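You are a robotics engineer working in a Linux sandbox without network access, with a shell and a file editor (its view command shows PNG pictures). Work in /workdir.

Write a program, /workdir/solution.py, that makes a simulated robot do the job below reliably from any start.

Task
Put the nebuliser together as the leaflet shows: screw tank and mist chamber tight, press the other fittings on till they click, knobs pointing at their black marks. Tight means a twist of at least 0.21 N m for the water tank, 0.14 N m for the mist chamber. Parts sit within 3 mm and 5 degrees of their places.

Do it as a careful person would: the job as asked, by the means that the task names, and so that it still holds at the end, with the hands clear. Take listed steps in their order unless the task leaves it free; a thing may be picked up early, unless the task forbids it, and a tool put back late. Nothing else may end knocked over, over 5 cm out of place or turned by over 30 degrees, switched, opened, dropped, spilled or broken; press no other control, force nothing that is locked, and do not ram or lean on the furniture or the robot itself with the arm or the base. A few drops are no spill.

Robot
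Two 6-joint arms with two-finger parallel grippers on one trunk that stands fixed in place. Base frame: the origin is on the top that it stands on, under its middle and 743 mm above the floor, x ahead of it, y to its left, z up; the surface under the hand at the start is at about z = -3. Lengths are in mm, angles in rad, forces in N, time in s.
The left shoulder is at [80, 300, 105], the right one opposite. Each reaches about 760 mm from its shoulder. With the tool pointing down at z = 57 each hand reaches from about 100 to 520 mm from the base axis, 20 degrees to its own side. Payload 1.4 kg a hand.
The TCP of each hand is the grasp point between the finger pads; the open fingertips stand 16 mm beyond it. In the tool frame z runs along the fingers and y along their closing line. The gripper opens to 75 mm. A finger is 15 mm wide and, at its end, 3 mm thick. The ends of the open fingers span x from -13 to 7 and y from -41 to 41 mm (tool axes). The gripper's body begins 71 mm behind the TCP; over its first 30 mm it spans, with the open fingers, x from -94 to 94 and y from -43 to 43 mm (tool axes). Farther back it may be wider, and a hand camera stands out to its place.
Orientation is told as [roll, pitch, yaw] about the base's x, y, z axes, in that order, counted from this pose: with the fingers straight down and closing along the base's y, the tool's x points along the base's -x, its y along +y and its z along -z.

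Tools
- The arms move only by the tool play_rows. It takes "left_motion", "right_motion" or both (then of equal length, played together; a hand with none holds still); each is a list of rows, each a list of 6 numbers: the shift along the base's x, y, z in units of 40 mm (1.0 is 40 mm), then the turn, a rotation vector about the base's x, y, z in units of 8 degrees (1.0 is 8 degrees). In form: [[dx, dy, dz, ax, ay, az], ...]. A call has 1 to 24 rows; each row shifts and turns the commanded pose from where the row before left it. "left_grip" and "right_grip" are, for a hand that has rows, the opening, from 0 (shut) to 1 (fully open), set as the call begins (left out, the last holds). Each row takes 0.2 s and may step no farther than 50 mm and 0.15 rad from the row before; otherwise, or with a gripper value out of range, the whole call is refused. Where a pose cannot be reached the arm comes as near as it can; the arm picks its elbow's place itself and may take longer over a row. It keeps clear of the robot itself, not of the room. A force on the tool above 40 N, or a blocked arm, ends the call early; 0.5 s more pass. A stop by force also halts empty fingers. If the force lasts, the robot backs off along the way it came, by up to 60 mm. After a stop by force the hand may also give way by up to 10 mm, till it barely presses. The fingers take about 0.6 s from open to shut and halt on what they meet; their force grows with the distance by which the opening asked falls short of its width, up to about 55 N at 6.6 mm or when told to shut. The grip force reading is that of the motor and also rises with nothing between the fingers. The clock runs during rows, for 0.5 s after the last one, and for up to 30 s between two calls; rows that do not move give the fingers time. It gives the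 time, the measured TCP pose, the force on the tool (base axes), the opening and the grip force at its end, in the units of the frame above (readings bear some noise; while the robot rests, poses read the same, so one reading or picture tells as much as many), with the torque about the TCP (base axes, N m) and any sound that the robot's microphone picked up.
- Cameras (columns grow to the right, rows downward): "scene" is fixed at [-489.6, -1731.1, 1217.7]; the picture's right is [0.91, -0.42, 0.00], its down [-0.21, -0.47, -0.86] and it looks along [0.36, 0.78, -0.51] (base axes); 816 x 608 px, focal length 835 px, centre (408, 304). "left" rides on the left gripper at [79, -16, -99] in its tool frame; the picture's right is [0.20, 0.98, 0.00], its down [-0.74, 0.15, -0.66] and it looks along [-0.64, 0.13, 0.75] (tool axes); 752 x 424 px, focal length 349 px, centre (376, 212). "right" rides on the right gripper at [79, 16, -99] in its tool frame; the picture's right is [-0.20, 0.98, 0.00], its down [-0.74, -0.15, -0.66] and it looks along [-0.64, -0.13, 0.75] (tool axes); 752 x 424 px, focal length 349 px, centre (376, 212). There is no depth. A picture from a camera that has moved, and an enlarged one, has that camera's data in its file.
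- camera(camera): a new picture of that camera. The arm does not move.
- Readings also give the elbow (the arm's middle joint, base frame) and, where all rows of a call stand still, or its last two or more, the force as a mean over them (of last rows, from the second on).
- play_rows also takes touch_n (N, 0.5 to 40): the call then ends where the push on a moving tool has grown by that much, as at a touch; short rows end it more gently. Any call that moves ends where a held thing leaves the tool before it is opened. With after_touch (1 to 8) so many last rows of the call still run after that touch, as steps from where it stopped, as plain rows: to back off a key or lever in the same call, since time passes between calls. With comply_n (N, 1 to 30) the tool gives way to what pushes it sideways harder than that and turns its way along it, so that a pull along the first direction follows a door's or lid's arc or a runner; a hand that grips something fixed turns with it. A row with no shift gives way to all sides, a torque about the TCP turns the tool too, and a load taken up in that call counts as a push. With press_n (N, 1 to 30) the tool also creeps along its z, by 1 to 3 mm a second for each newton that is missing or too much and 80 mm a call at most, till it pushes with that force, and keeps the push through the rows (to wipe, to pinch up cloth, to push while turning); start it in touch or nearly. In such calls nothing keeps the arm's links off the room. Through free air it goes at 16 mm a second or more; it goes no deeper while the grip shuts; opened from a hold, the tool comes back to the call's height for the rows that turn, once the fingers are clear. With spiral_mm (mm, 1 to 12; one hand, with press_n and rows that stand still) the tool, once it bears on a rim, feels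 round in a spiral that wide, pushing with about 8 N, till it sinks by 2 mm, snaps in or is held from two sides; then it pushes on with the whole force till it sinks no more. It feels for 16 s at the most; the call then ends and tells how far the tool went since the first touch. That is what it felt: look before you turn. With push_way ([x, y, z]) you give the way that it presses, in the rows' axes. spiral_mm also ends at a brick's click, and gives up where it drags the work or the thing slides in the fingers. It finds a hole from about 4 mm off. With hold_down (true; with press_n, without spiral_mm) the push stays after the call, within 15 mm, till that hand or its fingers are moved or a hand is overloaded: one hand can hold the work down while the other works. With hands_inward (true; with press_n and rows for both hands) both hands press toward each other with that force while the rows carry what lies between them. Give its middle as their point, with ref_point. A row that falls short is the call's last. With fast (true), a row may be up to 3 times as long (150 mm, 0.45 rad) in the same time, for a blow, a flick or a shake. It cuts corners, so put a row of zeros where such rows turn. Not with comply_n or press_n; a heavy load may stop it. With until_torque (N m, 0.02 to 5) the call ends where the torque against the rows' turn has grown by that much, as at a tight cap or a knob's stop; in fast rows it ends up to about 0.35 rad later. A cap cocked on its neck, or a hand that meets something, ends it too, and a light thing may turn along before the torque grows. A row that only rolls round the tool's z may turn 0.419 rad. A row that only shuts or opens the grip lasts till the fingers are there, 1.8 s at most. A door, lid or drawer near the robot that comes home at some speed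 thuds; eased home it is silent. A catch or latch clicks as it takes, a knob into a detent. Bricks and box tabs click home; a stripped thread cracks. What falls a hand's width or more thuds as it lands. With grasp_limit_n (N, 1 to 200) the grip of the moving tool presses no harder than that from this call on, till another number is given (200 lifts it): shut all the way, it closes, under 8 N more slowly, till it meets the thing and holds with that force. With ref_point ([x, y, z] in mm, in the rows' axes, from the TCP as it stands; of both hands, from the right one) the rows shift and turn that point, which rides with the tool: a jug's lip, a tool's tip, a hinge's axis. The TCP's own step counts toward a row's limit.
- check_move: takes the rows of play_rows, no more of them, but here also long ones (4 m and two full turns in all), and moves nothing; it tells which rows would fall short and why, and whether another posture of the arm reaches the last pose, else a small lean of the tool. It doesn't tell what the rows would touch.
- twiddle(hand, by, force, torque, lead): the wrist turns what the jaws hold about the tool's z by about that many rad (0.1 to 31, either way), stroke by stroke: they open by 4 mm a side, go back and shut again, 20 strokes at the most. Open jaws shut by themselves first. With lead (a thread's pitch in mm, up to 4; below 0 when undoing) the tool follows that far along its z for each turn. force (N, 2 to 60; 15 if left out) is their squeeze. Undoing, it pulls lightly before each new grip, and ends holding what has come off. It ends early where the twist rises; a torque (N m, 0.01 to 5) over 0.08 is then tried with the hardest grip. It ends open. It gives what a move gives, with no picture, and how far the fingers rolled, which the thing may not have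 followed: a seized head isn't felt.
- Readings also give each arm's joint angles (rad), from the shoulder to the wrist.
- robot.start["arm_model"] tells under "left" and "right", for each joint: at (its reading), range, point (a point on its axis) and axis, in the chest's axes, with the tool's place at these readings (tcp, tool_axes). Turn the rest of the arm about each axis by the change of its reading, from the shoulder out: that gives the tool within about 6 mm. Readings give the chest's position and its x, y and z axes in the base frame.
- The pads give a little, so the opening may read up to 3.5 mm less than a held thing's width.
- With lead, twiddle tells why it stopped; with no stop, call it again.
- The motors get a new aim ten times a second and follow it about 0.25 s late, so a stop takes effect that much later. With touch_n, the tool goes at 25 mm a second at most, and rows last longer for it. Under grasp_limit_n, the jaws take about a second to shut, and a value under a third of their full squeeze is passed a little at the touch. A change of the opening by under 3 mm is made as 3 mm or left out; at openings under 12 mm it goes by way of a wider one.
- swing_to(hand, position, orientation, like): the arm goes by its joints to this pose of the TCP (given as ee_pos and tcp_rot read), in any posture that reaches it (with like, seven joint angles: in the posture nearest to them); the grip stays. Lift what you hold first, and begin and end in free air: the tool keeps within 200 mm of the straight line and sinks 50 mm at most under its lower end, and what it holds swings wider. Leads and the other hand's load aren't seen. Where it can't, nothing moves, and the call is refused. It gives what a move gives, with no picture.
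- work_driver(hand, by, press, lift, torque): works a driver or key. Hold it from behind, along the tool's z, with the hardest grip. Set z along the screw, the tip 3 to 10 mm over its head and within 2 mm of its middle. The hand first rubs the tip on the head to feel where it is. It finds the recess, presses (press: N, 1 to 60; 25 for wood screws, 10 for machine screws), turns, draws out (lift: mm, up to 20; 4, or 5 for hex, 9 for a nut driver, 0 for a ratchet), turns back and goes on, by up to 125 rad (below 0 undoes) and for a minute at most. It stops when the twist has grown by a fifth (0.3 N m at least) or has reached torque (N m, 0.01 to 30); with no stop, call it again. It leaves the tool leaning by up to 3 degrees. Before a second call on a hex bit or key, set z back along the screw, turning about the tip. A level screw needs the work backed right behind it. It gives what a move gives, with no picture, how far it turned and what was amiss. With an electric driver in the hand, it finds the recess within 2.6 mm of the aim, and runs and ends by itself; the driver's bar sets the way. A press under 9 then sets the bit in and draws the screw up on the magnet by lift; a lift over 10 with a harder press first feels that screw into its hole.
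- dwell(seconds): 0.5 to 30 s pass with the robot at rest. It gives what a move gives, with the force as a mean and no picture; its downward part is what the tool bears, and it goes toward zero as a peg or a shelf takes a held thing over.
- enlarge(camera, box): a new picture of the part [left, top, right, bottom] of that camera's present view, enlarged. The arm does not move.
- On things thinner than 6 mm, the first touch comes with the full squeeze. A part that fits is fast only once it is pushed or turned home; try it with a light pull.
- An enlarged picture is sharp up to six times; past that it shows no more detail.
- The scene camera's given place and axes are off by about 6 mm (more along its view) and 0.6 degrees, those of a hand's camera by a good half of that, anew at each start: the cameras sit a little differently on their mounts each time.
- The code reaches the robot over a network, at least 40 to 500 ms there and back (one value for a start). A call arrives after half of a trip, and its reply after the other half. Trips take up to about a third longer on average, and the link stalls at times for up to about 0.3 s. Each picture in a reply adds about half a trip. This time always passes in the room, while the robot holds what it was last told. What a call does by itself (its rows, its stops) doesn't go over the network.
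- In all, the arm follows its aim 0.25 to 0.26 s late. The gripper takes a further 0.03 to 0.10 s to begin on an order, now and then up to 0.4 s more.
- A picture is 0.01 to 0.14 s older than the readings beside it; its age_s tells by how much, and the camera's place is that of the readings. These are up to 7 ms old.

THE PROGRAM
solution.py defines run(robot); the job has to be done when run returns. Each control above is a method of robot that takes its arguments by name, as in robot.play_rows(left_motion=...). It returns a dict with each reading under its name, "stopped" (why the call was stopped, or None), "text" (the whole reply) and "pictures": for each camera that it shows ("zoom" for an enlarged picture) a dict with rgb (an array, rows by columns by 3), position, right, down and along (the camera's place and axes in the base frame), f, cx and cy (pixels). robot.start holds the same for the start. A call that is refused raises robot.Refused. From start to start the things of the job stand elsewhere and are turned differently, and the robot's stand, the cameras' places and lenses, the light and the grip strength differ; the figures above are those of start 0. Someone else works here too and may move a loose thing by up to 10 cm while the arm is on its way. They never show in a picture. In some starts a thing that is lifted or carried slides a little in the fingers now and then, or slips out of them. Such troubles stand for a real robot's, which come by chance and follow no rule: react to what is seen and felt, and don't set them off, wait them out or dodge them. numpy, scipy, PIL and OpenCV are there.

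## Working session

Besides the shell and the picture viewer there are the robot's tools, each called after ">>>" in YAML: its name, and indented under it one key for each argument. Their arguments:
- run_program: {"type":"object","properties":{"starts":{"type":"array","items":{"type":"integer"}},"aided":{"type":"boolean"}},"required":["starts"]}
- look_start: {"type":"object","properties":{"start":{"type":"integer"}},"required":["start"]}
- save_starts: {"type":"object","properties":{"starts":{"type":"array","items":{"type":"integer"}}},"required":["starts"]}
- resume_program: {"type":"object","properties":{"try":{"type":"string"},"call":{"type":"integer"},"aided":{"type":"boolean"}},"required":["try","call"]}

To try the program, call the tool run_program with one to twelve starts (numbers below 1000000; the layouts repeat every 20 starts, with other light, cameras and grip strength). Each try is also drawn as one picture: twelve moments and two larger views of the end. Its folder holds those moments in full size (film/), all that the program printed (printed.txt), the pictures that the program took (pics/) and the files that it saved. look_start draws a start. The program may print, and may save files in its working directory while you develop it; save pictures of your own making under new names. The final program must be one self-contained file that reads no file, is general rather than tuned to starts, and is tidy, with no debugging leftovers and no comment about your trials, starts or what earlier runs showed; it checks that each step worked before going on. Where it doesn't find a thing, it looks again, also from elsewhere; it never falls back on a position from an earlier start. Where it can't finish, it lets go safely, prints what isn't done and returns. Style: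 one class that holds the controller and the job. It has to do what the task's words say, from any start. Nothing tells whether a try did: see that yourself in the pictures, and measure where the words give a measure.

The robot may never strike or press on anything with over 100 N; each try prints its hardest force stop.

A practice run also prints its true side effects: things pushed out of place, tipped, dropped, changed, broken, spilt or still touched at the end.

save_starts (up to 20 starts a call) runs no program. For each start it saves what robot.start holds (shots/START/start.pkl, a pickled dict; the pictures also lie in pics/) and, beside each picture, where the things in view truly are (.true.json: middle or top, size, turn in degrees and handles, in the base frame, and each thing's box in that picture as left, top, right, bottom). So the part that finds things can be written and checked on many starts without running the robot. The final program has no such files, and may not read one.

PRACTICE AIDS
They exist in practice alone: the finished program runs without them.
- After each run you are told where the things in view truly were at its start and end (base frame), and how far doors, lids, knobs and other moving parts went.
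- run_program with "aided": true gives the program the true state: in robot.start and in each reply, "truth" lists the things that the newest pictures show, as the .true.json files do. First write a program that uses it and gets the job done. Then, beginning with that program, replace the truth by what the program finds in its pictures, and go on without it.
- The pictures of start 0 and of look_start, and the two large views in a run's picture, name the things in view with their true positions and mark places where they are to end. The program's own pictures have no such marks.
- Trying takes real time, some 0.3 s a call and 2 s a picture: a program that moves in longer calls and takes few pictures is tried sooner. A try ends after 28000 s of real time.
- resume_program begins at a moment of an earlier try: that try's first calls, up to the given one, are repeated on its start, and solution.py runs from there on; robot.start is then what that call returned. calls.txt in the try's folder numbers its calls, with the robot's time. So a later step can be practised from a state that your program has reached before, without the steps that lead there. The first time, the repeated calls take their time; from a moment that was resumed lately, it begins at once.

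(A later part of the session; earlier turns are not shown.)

```bash
cd /workdir && cat src/f_belief.py src/g_motion.py
```

```text
class Assembler:
    """Keeps a Kalman estimate of the arms' errors and the things' places, and does the job with it."""

    def __init__(self, robot):
        self.robot = robot
        self.reading = robot.start
        self.arms = {hand: arm_from(robot.start, hand) for hand in HANDS}
        self.motors = {hand: self.read_motors(hand) for hand in HANDS}
        self.command = dict(self.motors)
        self.slack = {hand: np.zeros(6) for hand in HANDS}
        self.scene_camera = develop(robot.start["pictures"]["scene"]).told
        self.anchors = {}  # thing: (what carries it, its pose on that)
        self.sounds = ""
        doubts = {"size": [0.05], "table": [6], "unit": [5, 5, 0.05], "scene": [6, 6, 12] + [0.01] * 3}
        for hand in HANDS:
            doubts.update({(hand, "zero"): [0.025, 0.025, 0.025, 0.03, 0.03, 0.045],
                           (hand, "sag"): [1e-5, 0.004, 0.004, 0.015, 0.015, 1e-5],
                           (hand, "play"): PLAY,
                           (hand, "base"): [6, 6, 3, 0.012, 0.012, 0.002],
                           (hand, "mount"): [3, 3, 6, 0.005, 0.005, 0.005]})
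        doubts.update({name: [1] * 6 for name in PARTS})
        ends = np.cumsum([len(doubt) for doubt in doubts.values()])
        self.slots = {key: np.arange(end - len(doubts[key]), end) for key, end in zip(doubts, ends)}
        self.state = np.zeros(ends[-1])
        self.covariance = np.diag(np.concatenate(list(doubts.values())) ** 2)

    # ------------------------------------------------------------ what is believed

    @property
    def size(self):
        return 1 + self.state[0]

    @property
    def table(self):
        return self.state[1]

    def read_motors(self, hand):
        axes = Rotation.from_euler("xyz", self.reading[hand + "_tcp_rot"]).as_matrix() @ FINGERS_DOWN
        coarse = np.array(self.reading[hand + "_joint angles"])[JOINTS]
        fine = backward(self.arms[hand], pose(self.reading[hand + "_ee_pos"], axes))
        return fine if (abs(fine - coarse) < 0.02).all() else coarse

    def joints(self, hand):
        return self.motors[hand] + self.slack[hand]

    def opening(self, hand):
        return self.reading[hand + "_gripper_width"]

    def footing(self, hand, state):
        """How the arm's base stands against where it is told to."""
        base = self.arms[hand].points[0]
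        return pose(base) @ nudge(state[self.slots[hand, "base"]]) @ pose(-base)

    def joint_errors(self, hand, joints, state):
        points, axes, tool = joint_lines(self.arms[hand], joints)
        lever = (tool[..., :3, :] @ [-44, 0, -120, 1])[..., None, :] - points
        weight = (axes[..., 1] * lever[..., 0] - axes[..., 0] * lever[..., 1]) / 100
        zero, sag, play = (state[self.slots[hand, key]] for key in ("zero", "sag", "play"))
        return zero + sag * weight + play

    def tool(self, hand, joints=None, state=None):
        """Where the tool truly is at these joint readings."""
        joints = self.joints(hand) if joints is None else joints
        state = self.state if state is None else state
        return self.footing(hand, state) @ forward(self.arms[hand], joints + self.joint_errors(hand, joints, state))

    def posture(self, hand, tools):
        """The joint readings at which the tool truly has these poses."""
        true = backward(self.arms[hand], inverse(self.footing(hand, self.state)) @ tools)
        return true - self.joint_errors(hand, true - self.joint_errors(hand, true, self.state), self.state)

    def frame(self, name, state=None):
        """The pose of the table, a hand, the unit or a part."""
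        state = self.state if state is None else state
        if name == "table":
            return pose(state[1] * UP)
        if name in HANDS:
            return self.tool(name, state=state)
        carrier, anchor = self.anchors[name]
        error = state[self.slots[name]]
        return self.frame(carrier, state) @ anchor @ nudge([*error[:2], 0, 0, 0, error[2]] if name == "unit" else error)

    def seat(self, name):
        return self.frame("unit") @ pose(self.size * PARTS[name].seat)

    def carried_by(self, carrier):
        return [name for name in PARTS if name in self.anchors and self.anchors[name][0] == carrier]

    def forget(self, key, doubt):
        slot = self.slots[key]
        self.state[slot] = self.covariance[slot] = self.covariance[:, slot] = 0
        self.doubt(key, doubt)

    def doubt(self, key, doubt):
        slot = self.slots[key]
        self.covariance[slot, slot] += np.square(doubt)

    def believe(self, name, carrier, frame, doubt):
        """From now on the thing is taken to ride with the carrier, about at this pose."""
        self.anchors[name] = (carrier, inverse(self.frame(carrier)) @ frame)
        self.forget(name, doubt)

    # ------------------------------------------------------------ seeing

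    def viewpoint(self, camera, state=None):
        state = self.state if state is None else state
        if camera == "scene":
            return self.scene_camera @ nudge(state[self.slots["scene"]])
        return self.tool(camera, state=state) @ self.arms[camera].mount @ nudge(state[self.slots[camera, "mount"]])

    def picture(self, camera, points=None):
        """A new view, enlarged round the given points of the room."""
        if points is None:
            shot = self.robot.camera(camera=camera)["pictures"][camera]
        else:
            whole = self.robot.start["pictures"][camera]
            extent = np.array(whole["rgb"].shape[1::-1])
            seen = apply(inverse(self.viewpoint(camera)), points)
            pixels = np.clip(extent / 2 + whole["f"] * seen[:, :2] / np.maximum(seen[:, 2:], 20), 0, extent)
            half = max((np.ptp(pixels, axis=0) / extent).max(), 1 / 6) * extent / 2
            middle = np.clip((pixels.min(0) + pixels.max(0)) / 2, half, extent - half)
            box = [int(round(value)) for value in (*(middle - half), *(middle + half))]
            shot = self.robot.enlarge(camera=camera, box=box)["pictures"]["zoom"]
        view = develop(shot)
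        view.camera = camera
        if camera in HANDS:
            motors = backward(self.arms[camera], view.told @ inverse(self.arms[camera].mount))
            if (abs(motors - self.motors[camera]) < 0.1).all():
                self.motors[camera] = motors
        return view

    def in_view(self, camera, names, state):
        """The things' poses in the camera's frame, with their size."""
        eye = inverse(self.viewpoint(camera, state))
        frames = []
        for name in names:
            if isinstance(name, tuple):
                hand, piece = name
                side = {"finger+": 0.5, "finger-": -0.5, "palm": 0}[piece]
                frames.append(eye @ self.tool(hand, state=state) @ pose([0, side * self.opening(hand), 0]))
            else:
                frames.append(eye @ self.frame(name, state) * ([1 + state[0]] * 3 + [1]))
        return np.array(frames)

    def scenery(self, camera):
        """Everything known that may show, or hide something, in that camera's view."""
        hands = HANDS if camera == "scene" else [camera]
        return list(self.anchors) + [(hand, piece) for hand in hands for piece in (*FINGERS, "palm")]

    def match(self, view, names):
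        """Fits the things' edges to the view. Gives how well they fit (0 to 1) and the estimate that follows."""
        camera = view.camera
        keys = ["size", "table", "unit"] + [name for name in names if name in PARTS]
        hands = {camera} | {self.anchors[name][0] for name in names if name in PARTS}
        keys += [key for key in self.slots if key == camera or (isinstance(key, tuple) and key[0] in hands)]
        active = np.concatenate([self.slots[key] for key in keys])
        root = np.linalg.cholesky(self.covariance[np.ix_(active, active)] + 1e-12 * np.eye(len(active)))
        gain = np.linalg.solve(root, self.covariance[active]).T
        start = self.in_view(camera, names, self.state)
        slopes = np.array([self.in_view(camera, names, self.state + 1e-4 * column) - start for column in gain.T]) / 1e-4
        modes, strength = np.linalg.svd((slopes * [50, 50, 50, 1]).reshape(len(active), -1), full_matrices=False)[:2]
        modes = modes[:, strength > 0.005]
        gain, slopes = gain @ modes, np.tensordot(modes.T, slopes, 1)
        everything = names + [name for name in self.scenery(camera) if name not in names]
        meshes = [SHAPES[name[1] if isinstance(name, tuple) else name] for name in everything]

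        def edges_at(guess, level, gap):
            frames = self.in_view(camera, everything, self.state + gain @ guess)
            return visible_edges(level, meshes, frames, range(len(names)), gap)

        quality, guess, certainty, edges = fit_edges(view, edges_at, slopes)
        learnt = gain @ (np.eye(len(guess)) - np.linalg.inv(certainty)) @ gain.T
        return SimpleNamespace(quality=quality, state=self.state + gain @ guess, covariance=self.covariance - learnt,
                               surprise=norm(guess), edges=edges)

    def fit(self, view, names):
        """Learns from the view where the things are. False if they aren't about where they were believed."""
        match = self.match(view, names)
        if match.quality < GOOD_FIT or match.surprise > 7:
            return False
        self.state, self.covariance = match.state, match.covariance
        return True

    def surroundings(self, frame, name, margin):
        """Points round a part at that pose."""
        radius = max(np.hypot(*prism[:2]) + np.hypot(*prism[2:4]) + prism[4] for prism in PARTS[name].bulk)
        radius, top = radius * self.size + margin, PARTS[name].height * self.size
        return apply(frame, [(radius * np.cos(angle), radius * np.sin(angle), z)
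                             for angle in np.arange(8) * np.pi / 4 for z in (-margin / 2, top + margin / 2)])

    def assembly(self):
        return ["unit"] + self.carried_by("unit")


    # ------------------------------------------------------------ moving

    def play(self, hand, commands, opening=None, **options):
        """Commands the postures, one a row. False if the robot stopped on the way."""
        arm = self.arms[hand]
        if np.isnan(commands).any():
            raise Setback("a place is out of reach")
        if opening is not None:
            options[hand + "_grip"] = float(np.clip(opening / FULL_OPENING, 0, 1))
        for first in range(0, len(commands), 24):
            some = commands[first:first + 24]
            tools = forward(arm, np.vstack([self.command[hand], some]))
            turns = turn_of(tools[1:, :3, :3] @ tools[:-1, :3, :3].transpose(0, 2, 1))
            rows = np.c_[np.diff(tools[:, :3, 3], axis=0) / 40, np.degrees(turns) / 8]
            self.reading = self.robot.play_rows(**{hand + "_motion": rows.tolist()}, **options)
            self.sounds += "".join(line for line in self.reading["text"].splitlines() if "sound" in line)
            self.command[hand], self.motors[hand] = some[-1], self.read_motors(hand)
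            if self.reading["stopped"]:
                self.command[hand] = self.motors[hand]
                return False
        return True

    def drive(self, hand, path, pace=30, opening=None, press=None, **options):
        """Leads the arm through the postures, commanding ahead of them by what its friction holds back.

        In touch with something, `press` tells by how many mm the command lies below the tool."""
        arm, before = self.arms[hand], self.motors[hand]
        path = paced(arm, np.vstack([self.joints(hand), path]), pace)
        wake = path.copy()
        for row in range(1, len(path)):
            wake[row] = np.clip(wake[row - 1], path[row] - 0.006, path[row] + 0.006)
        heading = np.sign(path - wake) * np.clip(abs(path - wake) / 0.0012 - 0.5, 0, 1)
        commands = (path + heading * (STICKING + BACKLASH) - (1 - abs(heading)) * self.slack[hand])[1:]
        if press:
            commands = backward(arm, raised(forward(arm, commands), -press))
        done = self.play(hand, np.vstack([commands, commands[-1]]), opening, **options)
        after, far = self.motors[hand], np.ptp(path, axis=0) > 0.015
        self.lag = (self.command[hand] - after, heading[-1], after - before)
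        self.slack[hand] = np.clip(np.where(far, wake[-1] - path[-1], path[0] - after), -BACKLASH, BACKLASH)
        if done and press is None:
            moved = (abs(np.diff(path, axis=0)).sum(0) > 0.008) | (abs(after - before) > 0.002)
            lead = np.clip(self.command[hand] - after, -STICKING, STICKING)
            self.command[hand] = after + np.where(moved & (abs(heading[-1]) == 1), heading[-1] * STICKING, lead)
        self.shake(hand, np.ptp(path, axis=0).max())
        return done

    def shake(self, hand, angle):
        """What was known of the joints' play fades as they move."""
        slot, kept = self.slots[hand, "play"], 0.9 * np.exp(-angle / 0.4)
        self.state[slot] *= kept
        self.covariance[slot] *= kept
        self.covariance[:, slot] *= kept
        self.doubt((hand, "play"), PLAY * np.sqrt(1 - kept ** 2))

    def slide(self, hand, tool, pace=12, **options):
        """Moves the tool straight to a pose."""
        path = self.posture(hand, blend(self.tool(hand), tool, 8))
        if np.isnan(path).any():
            raise Setback("a place is out of reach")
        return self.drive(hand, path, pace, **options)

    def settle(self, hand, tool, within=0.5):
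        """Brings the tool close to a pose. A short run-up, always from the same side, gets past the friction."""
        goal, above = self.posture(hand, np.array([tool, raised(tool, 4)]))
        if np.isnan([goal, above]).any():
            raise Setback("a place is out of reach")
        run_up = np.where(abs(above - goal) > 0.005, above - goal, np.where(above - goal < -0.001, -0.005, 0.005))
        for _ in range(4):
            if separation(self.tool(hand), tool) < within:
                break
            self.drive(hand, [goal + run_up, goal], 3)

    def grip(self, hand, opening, force=200):
        self.play(hand, np.tile(self.command[hand], (3, 1)), opening, grasp_limit_n=force)

    def distances(self, points, without=()):
        """How far points are from the things that stand on the table."""
        nearest = np.full(points.shape[:-1], 60.0)
        for name, (carrier, _) in self.anchors.items():
            if name not in without and carrier not in HANDS:
                local = apply(inverse(self.frame(name)), points) / self.size
                near = norm(local, axis=-1) < (200 if name == "unit" else 110)
                bulk = UNIT_BULK if name == "unit" else PARTS[name].bulk
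                nearest[near] = np.minimum(nearest[near], self.size * bulk_distance(local[near], bulk))
        return nearest

    def balls(self, hand, opening):
        """Balls that cover the hand and what it holds, in the tool's frame."""
        balls = [hand_balls(self.arms[hand], opening)]
        for name in self.carried_by(hand):
            points = apply(inverse(self.tool(hand)) @ self.frame(name), SHAPES[name].points[::7] * self.size)
            balls.append(np.c_[points, np.ones(len(points))])
        return np.vstack(balls)

    def travel(self, hand, tool, opening=None):
        """Takes the hand to a pose by a way that leads over everything."""
        arm, other = self.arms[hand], other_hand(hand)
        start, goal = self.tool(hand), self.posture(hand, tool)
        balls = self.balls(hand, max(self.opening(hand), opening or 0))
        if norm(blend(start, tool, 6)[:, :2, 3] - self.tool(other)[:2, 3], axis=1).min() < 260:
            self.park(other)
        best = (-np.inf, None)
        for lift, draw in product((0, 25, 50, 80, 120, 170), (0, 0.25)):
            level = max(start[2, 3], tool[2, 3]) + lift - 25
            overs = [raised(end, max(level - end[2, 3], 0) * bool(lift)) for end in (start, tool)]
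            stops = [self.joints(hand)]
            for end in (*blend(start, overs[0], 2), *blend(tool, overs[1], 2)[::-1]):
                stops.append(self.posture(hand, end))
            for index, over in zip((2, 3), overs):
                stops[index] = self.posture(hand, pose(draw * (arm.points[0] - over[:3, 3]) * [1, 1, 0]) @ over)
            stops = np.clip([stop for stop in stops + [goal] if not np.isnan(stop).any()], *(arm.limits.T + [[0.03], [-0.03]]))
            path = paced(arm, stops, 25)
            tools = self.tool(hand, path)
            points = placed(tools, balls[:, :3])
            room = np.minimum(self.distances(points), points[..., 2] - self.table - LOOSE_HEIGHT) - balls[:, 3]
            room = room.min(1)
            gone, left = (norm(tools[:, :2, 3] - end[:2, 3], axis=1) for end in (start, tool))
            lack = (room - np.minimum(18, np.minimum(room[0] + gone / 2, room[-1] + left / 2) - 3)).min()
            if lack > best[0]:
                best = (lack, stops[1:])
            if lack >= 0:
                break
        if not self.drive(hand, best[1], opening=opening):
            raise Setback("the arm was stopped: " + str(self.reading["stopped"]))

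    def park(self, hand):
        base = self.arms[hand].points[0]
        outward = np.sign(base[1]) * 0.45
        tool = pose([*base[:2], self.table + 200], rot_z(outward)) @ pose([210, 0, 0], tool_axes(0, 0.35))
        if separation(self.tool(hand), tool) > 25:
            self.travel(hand, tool)

    def outlook(self, hand, target, distance, yaw=0.0, tilt=0.3):
        """A pose within reach from which the hand's camera sees the target clear of the fingers."""
        arm = self.arms[hand]
        bearing = np.arctan2(*(target - arm.points[0])[1::-1])
        choices = np.array(list(product(distance * np.linspace(0.8, 1.8, 11), np.arange(0, 1.0, 0.1), (yaw, yaw / 2, 0))))
        tools = np.array([pose(target, tool_axes(bearing + turn, lean)) @ pose(-apply(arm.mount, far * GAZE))
                          for far, lean, turn in choices])
        balls = self.balls(hand, FULL_OPENING)
        points = placed(tools, balls[:, :3])
        room = (np.minimum(self.distances(points), points[..., 2] - self.table - LOOSE_HEIGHT) - balls[:, 3]).min(1)
        cost = norm((choices - [distance, tilt, yaw]) / [distance, 1, 2], axis=1)
        cost += 10 * (room < 20) + 100 * (leeway(arm, self.posture(hand, tools)) < 0.06)
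        cost += 5 * (norm(tools[:, :2, 3] - arm.points[0][:2], axis=1) < 170)
        return tools[cost.argmin()]
```

```bash
cd /workdir && cat src/h_job.py dev/exp.py dev/harness.py dev/full.py
```

```text
    # ------------------------------------------------------------ choosing grasps

    def grasps(self, name):
        """Tool poses in the part's frame, by yaw and tilt, and its width at each yaw (0 where it can't be held)."""
        part = PARTS[name]
        widths = np.full(len(YAWS), part.width * self.size)
        if name == "battery pack":
            widths = self.size * np.select([abs(np.sin(YAWS)) < 0.01, abs(np.cos(YAWS)) < 0.01], [26, 50])
        if name == "mouthpiece":
            widths *= abs(np.cos(YAWS)) < 0.15
        return raised(GRASP_AXES, part.hold * self.size + TIP), widths

    def withdrawn(self, name, tools):
        """Grasping poses drawn back till the fingertips are above the part."""
        depth = (PARTS[name].height - PARTS[name].hold) * self.size + 8
        result = tools.copy()
        result[..., :3, 3] += depth * tools[..., :3, 2] / tools[..., 2:3, 2]
        return result

    def awkwardness(self, hand, name, frame, gap, lift):
        """For each grasp on the part at this pose: how cramped the arm and the fingers, opened by `gap`, are."""
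        arm, (grasps, widths) = self.arms[hand], self.grasps(name)
        tools = frame @ grasps
        stages = np.array([tools, self.withdrawn(name, tools), raised(tools, lift)])
        joints = self.posture(hand, stages)
        slack, room = leeway(arm, joints).min(0), np.zeros(tools.shape[:2])
        for width in np.unique(widths[widths > 0]):
            some = (slack > 0.04) & (widths == width)[:, None]
            balls = hand_balls(arm, min(width + gap, FULL_OPENING))
            points = placed(stages[:, some], balls[:, :3])
            over_rim = np.where(balls[:, 2] < -30, points[..., 2] - self.table - TRAY_RIM, np.inf)
            room[some] = (np.minimum(self.distances(points, [name]), over_rim) - balls[:, 3] + 8 * (balls[:, 2] > 5)).min((0, 2), initial=99)
        cost = (4 / np.maximum(room, 0.1)) ** 2 + (0.06 / np.maximum(slack, 0.01)) ** 2
        cost += ((TILTS - 0.3) / 0.5) ** 2 + (joints[0, ..., 5] / 2) ** 2
        return np.where((room > 1) & (slack > 0.04), cost, np.inf)

    def plan(self, name):
        """The hand for a part and the tool's poses, against the part, where it is taken and where it is fitted."""
        part, best = PARTS[name], (np.inf, None, None, None)
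        grasps, widths = self.grasps(name)
        for hand in HANDS:
            take = self.awkwardness(hand, name, self.frame(name), 20, 60)
            put = self.awkwardness(hand, name, self.seat(name), 10, part.way * self.size + 12)
            total = take[:, None] + put[None] + np.where(np.eye(len(YAWS)) + (not part.keyed), 0, np.inf)[..., None]
            first, second, tilt = np.unravel_index(total.argmin(), total.shape)
            if total.min() < best[0]:
                best = (total.min(), hand, grasps[first, tilt], grasps[second, tilt], widths[first])
        return best

    # ------------------------------------------------------------ the steps

    def look(self, hand, names, points=None):
        return self.fit(self.picture(hand, points), names)

    def pick(self, hand, name, grasp, width):
        self.travel(hand, self.outlook(hand, apply(self.frame(name), 20 * UP), 220), FULL_OPENING)
        self.look(hand, [name], self.surroundings(self.frame(name), name, 40))
        self.travel(hand, self.withdrawn(name, self.frame(name) @ grasp), min(width + 20, FULL_OPENING))
        self.look(hand, [name], self.surroundings(self.frame(name), name, 15))
        self.slide(hand, self.frame(name) @ grasp)
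        self.settle(hand, self.frame(name) @ grasp, 1.2)
        self.grip(hand, 0, 40)
        self.believe(name, hand, self.frame(name), [1.5, 1.5, 1, 0.03, 0.03, 0.05 if PARTS[name].keyed else 1e-3])
        self.slide(hand, raised(self.tool(hand), 40))
        self.look(hand, [name], self.surroundings(self.frame(name), name, 15))

    def tool_for(self, hand, name, frame):
        """The tool's pose that brings the held part to that pose."""
        return frame @ inverse(self.frame(name)) @ self.tool(hand)

    def twist(self, hand):
        return self.reading[hand + "_torque"][2]

    def push(self, hand):
        return self.reading[hand + "_force"][2]

    def screw(self, hand, name, width):
        """Turns the held part clockwise about its own axis, stroke by stroke, till it is tight."""
        part, arm, opening = PARTS[name], self.arms[hand], min(width + 12, FULL_OPENING)
        axis, first = pose(self.seat(name)[:3, 3] * [1, 1, 0]), self.tool(hand)

        def arc(angles):
            level = raised(first, self.tool(hand)[2, 3] - first[2, 3])
            return np.array([axis @ pose(axes=rot_z(angle)) @ inverse(axis) @ level for angle in angles])

        def angle_now():
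            return turn_of(self.tool(hand)[:3, :3] @ first[:3, :3].T)[2]

        def sweep(angle, **options):
            return self.drive(hand, self.posture(hand, arc(np.linspace(angle_now(), angle, 24)[1:])), **options)

        angles, balls = np.linspace(-2.5, 2.5, 51), hand_balls(arm, opening)
        room = (self.distances(placed(arc(angles), balls[:, :3]), [name]) - balls[:, 3] + 8 * (balls[:, 2] > 5)).min(1)
        blocked = angles[(room < 4) | (leeway(arm, self.posture(hand, arc(angles))) < 0.08)]
        low, high = blocked[blocked < -0.15].max(initial=-2.5) + 0.1, blocked[blocked > 0.15].min(initial=2.5) - 0.1
        turned_by, snug = 0.0, False
        while turned_by < 16:
            before = angle_now()
            if before < low + 0.1:
                self.slide(hand, self.tool(hand), press=0)
                self.grip(hand, opening)
                sweep(min(high, low + 1.0) if snug else high)
                self.settle(hand, arc([angle_now()])[0], 1.2)
                self.grip(hand, 0)
                continue
            if snug:
                sweep(before - 0.09, press=6)
            else:
                sweep(low, press=8, until_torque=0.2)
            turned_by += max(before - angle_now(), 0.05)
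            print('  turn', round(np.degrees(turned_by)), round(self.tool(hand)[2, 3] - first[2, 3], 1), self.twist(hand), self.reading[hand + "_force"])
            if snug and self.twist(hand) > part.twist + 0.3:
                return
            snug = self.twist(hand) > 0.2 or bool(self.reading["stopped"])
        raise Setback("it doesn't get tight")

    def press_home(self, hand, name):
        arm, rest = self.arms[hand], self.command[hand]
        for depth in (6, 12, 18, 26, 34):
            self.play(hand, np.array([backward(arm, raised(forward(arm, rest), -depth))] * 2))
            print('  press', depth, np.round(self.frame(name)[:3, 3] - self.seat(name)[:3, 3], 1), self.reading[hand + "_force"], self.reading[hand + "_tcp_rot"][1])
            if "click" in self.reading["text"] or self.push(hand) > 26:
                break
        self.play(hand, np.linspace(self.command[hand], rest, 4)[1:])

    def release(self, hand, name, width):
        self.slide(hand, self.tool(hand), press=0)
        self.grip(hand, width + 10)
        self.slide(hand, self.withdrawn(name, self.tool(hand)))
import sys; sys.path.insert(0,'/workdir/dev')
from harness import *
def rd(A,h): o=A.reading; return 'F',o[h+'_force'],'T',o[h+'_torque'],'w',o[h+'_gripper_width'],o[h+'_grasp_force']
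def bring(A,name):
    t=time.time(); c,h,g,g2,w=A.plan(name); print(name,h,'cost',rr(c,2),'tilt',rr(np.degrees(np.arccos(-g[2,2]))),'w',rr(w),rr(time.time()-t))
    A.pick(h,name,g,w); print(*rd(A,h))
    spin=g2@inverse(g); way=PARTS[name].way*A.size
    A.travel(h,A.tool_for(h,name,raised(A.seat(name)@spin,way+15)))
    for up in (5,5):
        A.look(h,[name]+A.assembly()); print('err',A.err(name),*A.where(name)[:6])
        A.settle(h,A.tool_for(h,name,raised(A.seat(name)@spin,way+up)))
    A.look(h,[name]+A.assembly(),A.surroundings(raised(A.frame(name),-10),name,25)); print('err',A.err(name),*A.where(name)[:6])
    A.mark('over '+name); return h
def finish(A,h,name):
    P=PARTS[name]; w=A.opening(h)+1
    A.slide(h,raised(A.tool(h),A.seat(name)[2,3]-A.frame(name)[2,3]+(4 if P.fit=='screw' else 0)),4,press=4); print(*rd(A,h)); A.picture(h); print(*A.where(name)[:6])
    if P.fit=='screw': A.screw(h,name,w)
    else: A.press_home(h,name)
    A.believe(name,'unit',A.seat(name),[.3,.3,1.5,.005,.005,.03 if P.keyed else 1e-3]); A.doubt('unit',[1.5,1.5,.02])
    A.release(h,name,w); A.look(h,A.assembly()); print('END',*A.where(name),rr(A.state[A.slots[name]][:3]/A.size)); A.mark('done '+name)
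import sys,os,copy,traceback
from full import *
class Spy:
    def __init__(s,robot): s.r=robot; s.start=robot.start; s.Refused=robot.Refused; s.n=0; s.truth={}; s.fresh=[]; s.upd(robot.start); s.said=set(); s.last=None
    def upd(s,o):
        if o.get('truth'): s.fresh=[t['name'] for t in o['truth']]
        for t in o.get('truth') or []: s.truth[t['name'].replace('nebuliser unit','unit')]=t
    def __getattr__(s,k):
        f=getattr(s.r,k)
        def g(**kw):
            s.n+=1; o=f(**kw); s.upd(o); s.last=o
            if k not in('camera','enlarge'):
                ex=[l for l in o['text'].split('\n') if l.strip() and not l.startswith(('left_','right_','chest','time_s')) and 'allow a turn' not in l]
                if ex or o['stopped']: print(f'   #{s.n}',o['stopped'],ex)
            return o
        return g
def truepose(t,s=1):
    R=rot_z(np.radians(t['yaw'])); c=np.array([*t['centre'][:2],t['centre'][2]-t['size'][2]/2])
    if t['name']=='mouthpiece': c=c+R@[0,10.6*t['size'][1]/50.6,0]
    return pose(c,R)
def rr(x,n=1): return np.round(np.asarray(x,float),n).tolist()
class Dev(Assembler):
    verbose=True
    def __init__(s,robot,resume=None):
        spy=Spy(robot); s.logf=open('log.pkl','wb')
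        if resume:
            d=pickle.load(open(resume,'rb')); spy.start=d.pop('_start'); spy.n=d.pop('_n'); spy.truth={**d.pop('_truth'),**spy.truth}
            super().__init__(spy); s.__dict__.update(d)
        else: super().__init__(spy)
    def snap(s): return {k:v for k,v in s.__dict__.items() if k not in('robot','logf')}|{'reading':{k:v for k,v in s.reading.items() if k!='pictures'}}
    def log(s,kind,**kw): pickle.dump(dict(kind=kind,n=s.robot.n,**kw),s.logf); s.logf.flush()
    def mark(s,tag):
        pickle.dump(s.snap()|dict(_start=s.robot.start,_n=s.robot.n,_truth=s.robot.truth),open(f'mark_{s.robot.n}.pkl','wb')); print(f'== {tag} @{s.robot.n} t={s.reading["time_s"]}')
    def picture(s,camera,points=None):
        v=super().picture(camera,points); v.n=s.robot.n; v.meta={k:x for k,x in list(s.robot.last['pictures'].values())[0].items() if k!='rgb'}
        s.log('pic',meta=v.meta,camera=camera,snap=s.snap(),truth=s.robot.truth)
        return v
    def match(s,view,names):
        m=super().match(view,names)
        s.log('match',pic=getattr(view,'n',0),meta=getattr(view,'meta',None),camera=view.camera,names=names,snap=s.snap(),q=m.quality,sur=m.surprise,truth=s.robot.truth)
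        if s.verbose: print(f'   fit #{getattr(view,"n",0)}',view.camera,[n if isinstance(n,str) else 'f' for n in names][:3],'q %.2f s %.1f'%(m.quality,m.surprise))
        return m
    def play(s,hand,commands,*a,**k):
        c0=s.command[hand]; m0=s.motors[hand]; r=super().play(hand,commands,*a,**k)
        s.log('play',hand=hand,c0=c0,m0=m0,commands=commands,m1=s.motors[hand],reading={k:v for k,v in s.reading.items() if k.startswith((hand,'time','stopped'))})
        return r
    def seed(s,noise=1.0):
        rng=np.random.default_rng(0)
        for name,t in s.robot.truth.items():
            if name in s.anchors or (name!='unit' and name not in PARTS): continue
            T=truepose(t)@pose([*rng.normal(size=2)*4*noise,0],rot_z(rng.normal()*0.04*noise)); T[2,3]=s.table+(name!='unit')*TRAY_FLOOR
            s.believe(name,'table',T,[6,6,.06] if name=='unit' else [6,6,.7,.004,.004,.1 if PARTS[name].keyed else 1e-3])
    def err(s,name,to='unit'):
        t=s.robot.truth
        if name not in t or to not in t: return None
        a=inverse(s.frame(to))@s.frame(name); b=inverse(truepose(t[to]))@truepose(t[name]); h=[0,0,t[name]['size'][2]/2]
        return rr(s.frame(to)[:3,:3]@(apply(a,h)-apply(b,h)))+[rr(np.degrees(np.arccos(min(1,a[2,2])))),t[name].get('tilt')]+([rr(np.degrees(turn_of(a[:3,:3]@b[:3,:3].T)[2]))] if PARTS[name].keyed else [])
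    def where(s,name):
        t=s.robot.truth; k=t['unit']['size'][0]/230; b=inverse(truepose(t['unit']))@truepose(t[name])
        return 'off seat',rr(b[:3,3]/k-PARTS[name].seat),'yaw',rr(np.degrees(turn_of(b[:3,:3])[2])),'tilt',t[name].get('tilt'),'unit',t['unit']['centre'][:2],t['unit']['yaw']
def readlog(run):
    out=[]
    with open(f'/workdir/runs/{run}/log.pkl','rb') as f:
        try:
            while 1: out.append(pickle.load(f))
        except EOFError: return out
import glob,pickle,json,time
for _f in sorted(glob.glob('/workdir/src/*.py')): _s=globals().get('_s','')+open(_f).read()
open('/workdir/dev/_all.py','w').write(_s)
exec(compile(_s,'/workdir/dev/_all.py','exec'))
from util import sheet,runlog
np.set_printoptions(suppress=True,linewidth=170)
def draw(view,Es,scale=1):
    im=(255*np.clip(view.rgb/200,0,1)**.7).astype(np.uint8)
    if scale!=1: im=cv2.resize(im,None,fx=scale,fy=scale,interpolation=cv2.INTER_AREA if scale<1 else cv2.INTER_CUBIC)
    for E in Es:
        for p,w in zip(E.pixel,getattr(E,'W',np.ones(len(E.body)))):
            u,v=np.round((p+.5)*scale-.5).astype(int); im[v:v+1+(scale>=1),u:u+1+(scale>=1)]=(255,255,0) if w>0.4 else (255,0,0)
    return im
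def shot(n): return pickle.load(open(f'/workdir/shots/{n}/start.pkl','rb'))
```

```bash
cd /workdir && cat dev/see.py dev/util.py dev/rep.py dev/calib.py dev/t_parts.py dev/plays.py dev/t_id.py; ls runs shots pics; ls shots/2 shots/2/pics; cat shots/2/pics/000_scene.true.json | head -c 1500
```

```text
from harness import *
from util import load
import sys
def findrun(r): return os.path.basename(sorted(glob.glob(f'/workdir/runs/{r}' if '_' in r else f'/workdir/runs/{int(r):03d}_*'))[0])
_J={}
def viewof(run,e):
    if run not in _J: _J[run]=[(f,json.load(open(f))) for f in sorted(glob.glob(f'/workdir/runs/{run}/pics/*.json'),key=lambda f:int(os.path.basename(f).split('_')[0]))]
    m=e['meta']; c=[f for f,j in _J[run] if all(np.allclose(j[k],m[k],atol=1e-3,rtol=0) for k in('position','along','f','cx','cy'))]
    c2=[f for f in c if dict(_J[run])[f].get('age_s')==m.get('age_s')]
    v=develop(load((c2 or c)[0][:-5])); v.camera=e['camera']; return v
def restore(e):
    A=Assembler.__new__(Assembler); A.__dict__.update(copy.deepcopy(e['snap'])); return A
if __name__=='__main__':
    run=findrun(sys.argv[1]); L=readlog(run); ims=[]
    if sys.argv[2]=='list':
        lo,hi=(int(a) for a in sys.argv[3:5]) if len(sys.argv)>3 else (0,1e9)
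        print('; '.join(f"{e['pic']} {str(e['names'][0])[-7:]}{'+' if len(e['names'])>1 else ''} {e['q']:.2f}/{e['sur']:.1f}" for e in L if e['kind']=='match' and lo<=e['pic']<=hi)); sys.exit()
    for n in map(int,sys.argv[2:]):
        es=[e for e in L if e['kind']=='match' and e['pic']==n]; Es=[]
        v=viewof(run,[e for e in L if e['kind']=='pic' and e['n']==n][0])
        for e in es[-3:]:
            A=restore(e); m=A.match(v,e['names']); Es.append(m.edges); print(n,e['names'][0],rr([m.quality,m.surprise],2),[rr(m.edges.W[m.edges.body==b].mean(),2) for b in np.unique(m.edges.body)] if hasattr(m.edges,'W') else '')
        ims.append(draw(v,Es,float(os.environ.get('K',0.8))))
    sheet(ims,int(os.environ.get('C',3 if len(ims)>4 else 2)) if len(ims)>1 else 1,'../pics/a.png'); print('drawn')
import json, glob, numpy as np, cv2
from PIL import Image
def load(p):
    p=p[:-4] if p.endswith('.png') else p
    d=json.load(open(p+'.json'))
    for k in ('position','right','down','along'): d[k]=np.array(d[k],float)
    d['rgb']=np.array(Image.open(p+'.png').convert('RGB'))
    return d
def proj(P,X):
    d=np.asarray(X,float)-P['position']; z=d@P['along']
    return np.stack([P['cx']+P['f']*(d@P['right'])/z, P['cy']+P['f']*(d@P['down'])/z],-1)
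def ray(P,uv):
    uv=np.asarray(uv,float)
    return P['along']+((uv[...,0]-P['cx'])/P['f'])[...,None]*P['right']+((uv[...,1]-P['cy'])/P['f'])[...,None]*P['down']
def onz(P,uv,z):
    r=ray(P,uv); return P['position']+r*((z-P['position'][2])/r[...,2])[...,None]
def sheet(ims,cols,path,scale=1.0,gamma=1.0):
    ims=[cv2.resize(i,None,fx=scale,fy=scale,interpolation=cv2.INTER_AREA if scale<1 else cv2.INTER_CUBIC) for i in ims]
    h=max(i.shape[0] for i in ims); w=max(i.shape[1] for i in ims)
    W=np.zeros((h*((len(ims)+cols-1)//cols),w*cols,3),np.uint8)
    for k,i in enumerate(ims): W[(k//cols)*h:(k//cols)*h+i.shape[0],(k%cols)*w:(k%cols)*w+i.shape[1]]=i
    if gamma!=1: W=(255*(W/255.)**gamma).astype(np.uint8)
    Image.fromarray(W).save(path)
import pickle
def runlog(run):
    L=pickle.load(open(f'/workdir/runs/{run}/log.pkl','rb'))
    fs=[f for f in sorted(glob.glob(f'/workdir/runs/{run}/pics/*.png')) if '/000_' not in f]
    assert len(fs)==len(L),(len(fs),len(L))
    for e,f in zip(L,fs): e['file']=f; e['P']['rgb']=np.array(Image.open(f).convert('RGB'))
    return L
import re
def rep(p,name,new):
    """replace a top-level def or a method by name"""
    p='/workdir/src/'+p; s=open(p).read()
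    m=re.search(r'^( *)def '+name+r'\(',s,re.M); a=m.start(); ind=len(m.group(1))
    e=re.compile(r'\n+(?= {0,%d}\S)|\n*\Z'%ind).search(s,m.end())
    open(p,'w').write(s[:a]+new.strip('\n')+s[e.start():])
def sub(p,old,new,count=1):
    p='/workdir/src/'+p; s=open(p).read(); assert s.count(old)==count,(old,s.count(old)); open(p,'w').write(s.replace(old,new))
# refine the float literals of one shape function against many pictures
from util import runlog,sheet,pickle
import core,re,sys
from core import *
from t_unit import setup
FN={'unit':'unit_shape()','water tank':'tank_shape()','dose cup':'cup_shape()','mist baffle':'baffle_shape()','mist chamber':'chamber_shape()','air filter':'filter_shape()','battery pack':'battery_shape()','filter cover':'cover_shape()','mist knob':'knob_shape("teal")','timer knob':'knob_shape("orange")','pleated tube':'tube_shape()','mouthpiece':'mouthpiece_shape()','finger+':'finger_shape(1)','finger-':'finger_shape(-1)'}
LV=[2,2,1]
class Par:
    def __init__(s,name):
        s.all=open('/workdir/src/b_shapes.py').read(); f=FN[name].split('(')[0]
        s.a=s.all.index('def '+f); s.b=s.all.index('\n\n\n',s.a); s.src=s.all[s.a:s.b]
        s.m=list(re.finditer(r'\d+\.\d+',s.src)); s.key=lambda m:(m.group(),s.src[:m.start()].rstrip('-')[-1]=='(')
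        s.keys=list(dict.fromkeys(map(s.key,s.m))); s.p0=np.array([float(k[0]) for k in s.keys])
    def text(s,p,fmt=repr):
        return re.sub(r'\d+\.\d+',lambda m:fmt(float(p[s.keys.index(s.key(m))])),s.src)
    def mesh(s,p,name):
        g=dict(vars(core)); exec(s.text(p),g); return eval(FN[name],g)
    def save(s,p): open('/workdir/src/b_shapes.py','w').write(s.all[:s.a]+s.text(p,lambda v:repr(round(v,2)))+s.all[s.b:])
def calibrate(names,views,iters=5,tight={},sig=0.7):
    # views: dicts v,meshes,fn,x,x0,info,idx(list of mesh indices for names),wanted
    P=Par(names[0]); p=P.p0.copy(); pin=np.diag([1/tight.get(k[0],sig)**2 for k in P.keys])
    for it in range(iters):
        M=[P.mesh(p,n) for n in names]; dV=[np.array([(P.mesh(p+1e-3*e,n).points-m.points)/1e-3 for e in np.eye(len(p))]) for n,m in zip(names,M)]
        H=pin.copy(); g=pin@(P.p0-p); st=[]
        for V in views:
            for i,m in zip(V['idx'],M):
                if i is not None: V['meshes'][i]=m
            V['x'],E=refine(V['v'],V['meshes'],V['fn'],V['x'],V['x0'],V['info'],V['wanted'],(LV[min(it,len(LV)-1)],)); V['E']=E
            if E is None: continue
            v=shrunk(V['v'],LV[min(it,len(LV)-1)]); x,y,z=E.point.T; n=E.normal
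            pull=np.c_[n,-(n[:,0]*x+n[:,1]*y)/z]*(v.f/z)[:,None]; Jp=np.zeros((len(z),len(p)))
            for i,d in zip(V['idx'],dV):
                if i is None: continue
                o=E.body==i; D=E.share[o]*d[:,E.ends[o,0]]+(1-E.share[o])*d[:,E.ends[o,1]]
                Jp[o]=np.einsum('pnk,nk->np',D,pull[o]@E.F[i][:3,:3])
            W=E.W/1.5**2; A=np.linalg.inv(V['info']+E.H); B=Jp.T@(E.J*W[:,None])
            H+=Jp.T@(Jp*W[:,None])-B@A@B.T; g+=Jp.T@(W*E.res)
            o=np.isin(E.body,[i for i in V['idx'] if i is not None])
            if o.any(): st.append((E.W[o].mean(),np.sqrt((E.W*E.res**2)[o].sum()/(1e-9+E.W[o].sum()))))
        p=p+np.linalg.solve(H,g)
        if it in(2,iters-1): print(names[0],it,len(st),np.mean(st,0).round(3))
    return P,p
if __name__=='__main__':
    views=[]
    for run in ('006_start2','006_start9'):
        L=runlog(run); X=pickle.load(open(f'fit_{run}_unit.pkl','rb'))
        for i,x in X.items():
            v,meshes,fn,s=setup(L[i],'unit')
            views.append(dict(v=v,meshes=meshes,fn=fn,x=x,x0=x*0,info=np.diag(1/np.array([10]*3+[.05]*3+[3]*3+[.005]*3)**2),idx=[0],wanted=[0,1,2][:len(meshes)]))
    P,p=calibrate(['unit'],views,7)
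    print(P.text(p,lambda v:'%.2f'%v)); P.save(p)
    SHAPES['unit']=P.mesh(p,'unit')
    hv=[V for V in views if len(V['meshes'])>1]
    for V in hv: V['idx']=[1,2]
    P,p=calibrate(['finger+','finger-'],hv,7,sig=1.5)
    print(P.text(p,lambda v:'%.2f'%v)); P.save(p)
    print(np.array([V['x'][6:9] for V in hv[::5]]).round(1).tolist())
from util import runlog,sheet,pickle
from core import *
from t_unit import setup
from calib import calibrate
import collections,sys
LS={run:runlog(run) for run in ('006_start2','006_start9')}
NAMES=['water tank','dose cup','mist baffle','mist chamber','pleated tube','air filter','battery pack','filter cover','mist knob','mouthpiece']
TIGHT={'water tank':{'42.0':.03,'28.0':.05},'dose cup':{'38.0':.03,'25.7':.05},'mist baffle':{'54.0':.03,'15.0':.05},'mist chamber':{'64.0':.03,'29.7':.08},'pleated tube':{'45.0':.03,'14.7':.06},
'air filter':{'28.0':.03,'14.0':.04},'battery pack':{'50.0':.03,'22.0':.5,'10.0':.5,'13.0':.03},'filter cover':{'32.0':.03,'22.0':.05},'mist knob':{'18.0':.03,'14.0':.04,'18.2':.1},'mouthpiece':{'0.17':.08,'14.7':.06,'19.0':3,'26.0':2,'31.0':2}}
def crop(v,E,size=420):
    o=E.body==0; lo=E.pixel[o].min(0); hi=E.pixel[o].max(0); c=(lo+hi)/2; r=(hi-lo).max()/2*1.15
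    k=size/2/r; M=np.array([[k,0,size/2-k*c[0]],[0,k,size/2-k*c[1]]])
    im=cv2.warpAffine((255*np.clip(v.rgb/200,0,1)**.7).astype(np.uint8),M,(size,size),flags=cv2.INTER_CUBIC)
    for p,w in zip(E.pixel[o],E.W[o]):
        u,vv=np.round(M@[*p,1]).astype(int); im[vv:vv+1,u:u+1]=(255,255,0) if w>0.4 else (255,0,0)
    return im
def getviews(name):
    views=[]
    for run,L in LS.items():
        for e in L:
            if e['tag']!=name: continue
            v,meshes,fn,s=setup(e,name)
            info=np.diag(1/np.array([6]*3+[.04 if e['cam']!='scene' else .01]*3+[2]*3+[.005]*3)**2); x0=np.zeros(12)
            x=coarse(v,meshes,fn,x0,info,[0],v.f*(0.13 if e['cam']!='scene' else .025))
            x,E=refine(v,meshes,fn,x,x0,info,[0],(6,4,4,2,2,2))
            if E is None or (e['cam']=='scene' and name=='battery pack'): continue
            views.append(dict(v=v,meshes=meshes,fn=fn,x=x,x0=x0,info=info,idx=[0],wanted=[0],E=E))
    return views
if __name__=='__main__':
    ims=[]
    for name in [NAMES[int(a)] for a in sys.argv[1:]]:
        V=getviews(name); P,p=calibrate([name],V,9,tight=TIGHT[name],sig=0.8); print(P.text(p,lambda v:'%.2f'%v)); row=[crop(x['v'],x['E']) for x in V]
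        print(name,[float(round(x['E'].W.mean(),2)) for x in V])
        ims+=row[2:]
    sheet(ims,4,'../pics/a.png'); print('done')
from harness import *
import sys
for e in readlog(sys.argv[1]):
    if e['kind']=='play' and int(sys.argv[2])<=e['n']<=int(sys.argv[3]):
        o=e['reading']; h=e['hand']; print(e['n'],len(e['commands']),o['time_s'],o[h+'_ee_pos'],o[h+'_tcp_rot'],o[h+'_force'],o[h+'_torque'],o[h+'_gripper_width'],o[h+'_grasp_force'],(o['stopped'] or '')[:40])
from harness import *
D,S=pickle.load(open('../runs/018_start2/id.pkl','rb')); arm=arm_from(shot(2),'left')
X=np.array([c-m for c,m,w in D]); Js=[jacobian(arm,m,forward(arm,m)[:3,3]) for c,m,w in D]; Y=np.array([-J.T@w/1000 for J,(c,m,w) in zip(Js,D)])
B=np.linalg.lstsq(np.c_[X,np.ones(len(X))],Y,rcond=None)[0]; print(B.T.round(1)); print((Y-np.c_[X,np.ones(len(X))]@B).std(0).round(2),Y.std(0).round(2),X.std(0).round(3))
E=np.array([J@x for J,x in zip(Js,X)]); W=-np.array([w for c,m,w in D])/[1,1,1,1000,1000,1000]
B=np.linalg.lstsq(np.c_[E,np.ones(len(X))],W,rcond=None)[0]; print(B.T.round(2)); print((W-np.c_[E,np.ones(len(X))]@B).std(0).round(2),W.std(0).round(2))
arm=arm_from(shot(2),'right'); import collections,re
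print(collections.Counter(re.sub(r'[-\d.]+','',t)[:200] for q,t in S).most_common(5))
R=[]
for q,t in S:
    P,_,T=joint_lines(arm,q); b=hand_balls(arm,75); p=apply(T,b[:,:3])
    def seg(a,c): u=c-a; s=np.clip((p-a)@u/(u@u),0,1); return (norm(p-a-s[:,None]*u,axis=1)-b[:,3]).min()
    R.append((seg(P[0]*[1,1,0],P[0]*[1,1,0]+[0,0,105]),seg(P[1],P[2]),seg(np.zeros(3),UP*900),'body' in t))
R=np.array(R); m=R[:,:3].min(1); o=np.argsort(m); print([(int(m[i]),'bap'[R[i,:3].argmin()]+'-X'[int(R[i,3])]) for i in o if 20<m[i]<70 or (R[i,3] and m[i]>20)])
pics:
a.png
all_scene.png
b.png
leaf.png

runs:
002_start2
003_start7
004_start2
005_start2
006_start2
006_start9
007_start2
008_start17
009_start2
010_start2
011_start2
012_start2
013_start2
014_start2
015_start2
016_start2
017_start2
018_start2

shots:
0
1
10
11
12
13
14
15
16
17
18
19
2
3
4
5
6
7
8
9
shots/2:
pics
start.pkl

shots/2/pics:
000_left.json
000_left.png
000_left.true.json
000_right.json
000_right.png
000_right.true.json
000_scene.json
000_scene.png
000_scene.true.json
{"time_s": 0.0, "things": [{"name": "nebuliser unit", "centre": [258.0, 79.0, 33.0], "size": [247.0, 146.0, 73.0], "yaw": 49.0, "tilt": 0, "foot_top_z": [-4.0, 69.0], "box": [355, 233, 484, 416]}, {"name": "dose cup", "centre": [318.0, 302.0, 21.0], "size": [55.0, 55.0, 41.0], "yaw": -103.0, "tilt": 0, "foot_top_z": [0.0, 41.0], "box": [311, 186, 349, 226]}, {"name": "mist baffle", "centre": [395.0, 350.0, 29.0], "size": [32.0, 32.0, 58.0], "yaw": -103.0, "tilt": 0, "foot_top_z": [0.0, 58.0], "box": [332, 142, 355, 178]}, {"name": "air filter", "centre": [216.0, -178.0, 15.0], "size": [30.0, 30.0, 30.0], "yaw": -103.0, "tilt": 0, "foot_top_z": [0.0, 30.0], "box": [539, 453, 567, 485]}, {"name": "water tank", "centre": [471.0, 394.0, 23.0], "size": [60.0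, 60.0, 45.0], "yaw": -103.0, "tilt": 0, "foot_top_z": [0.0, 46.0], "box": [338, 100, 377, 144]}, {"name": "mist chamber", "centre": [347.0, 427.0, 35.0], "size": [64.0, 64.0, 69.0], "yaw": -103.0, "tilt": 0, "foot_top_z": [0.0, 69.0], "box": [263, 127, 308, 179]}, {"name": "pleated tube", "centre": [444.0, 273.0, 25.0], "size": [32.0, 32.0, 48.0], "yaw": -103.0, "tilt": 0, "foot_top_z": [0.0, 49.0], "box": [392, 151, 413, 183]}, {"name": "mouthpiece", "centre": [345.0, -142.0, 18.0], "size": [32.0, 54.0, 35.0], "yaw": -103.0, "tilt": 0, "foot_top_z": [0.0, 35.0], "box": [569, 359, 611, 393]}, {"name": "filter cover", "centre": [241.0, -113.0, 17.0], "size": [47.0, 47.0, 34.0], "yaw": -103.0, "tilt": 0, "foot_top_z": [0.0, 35.0
```

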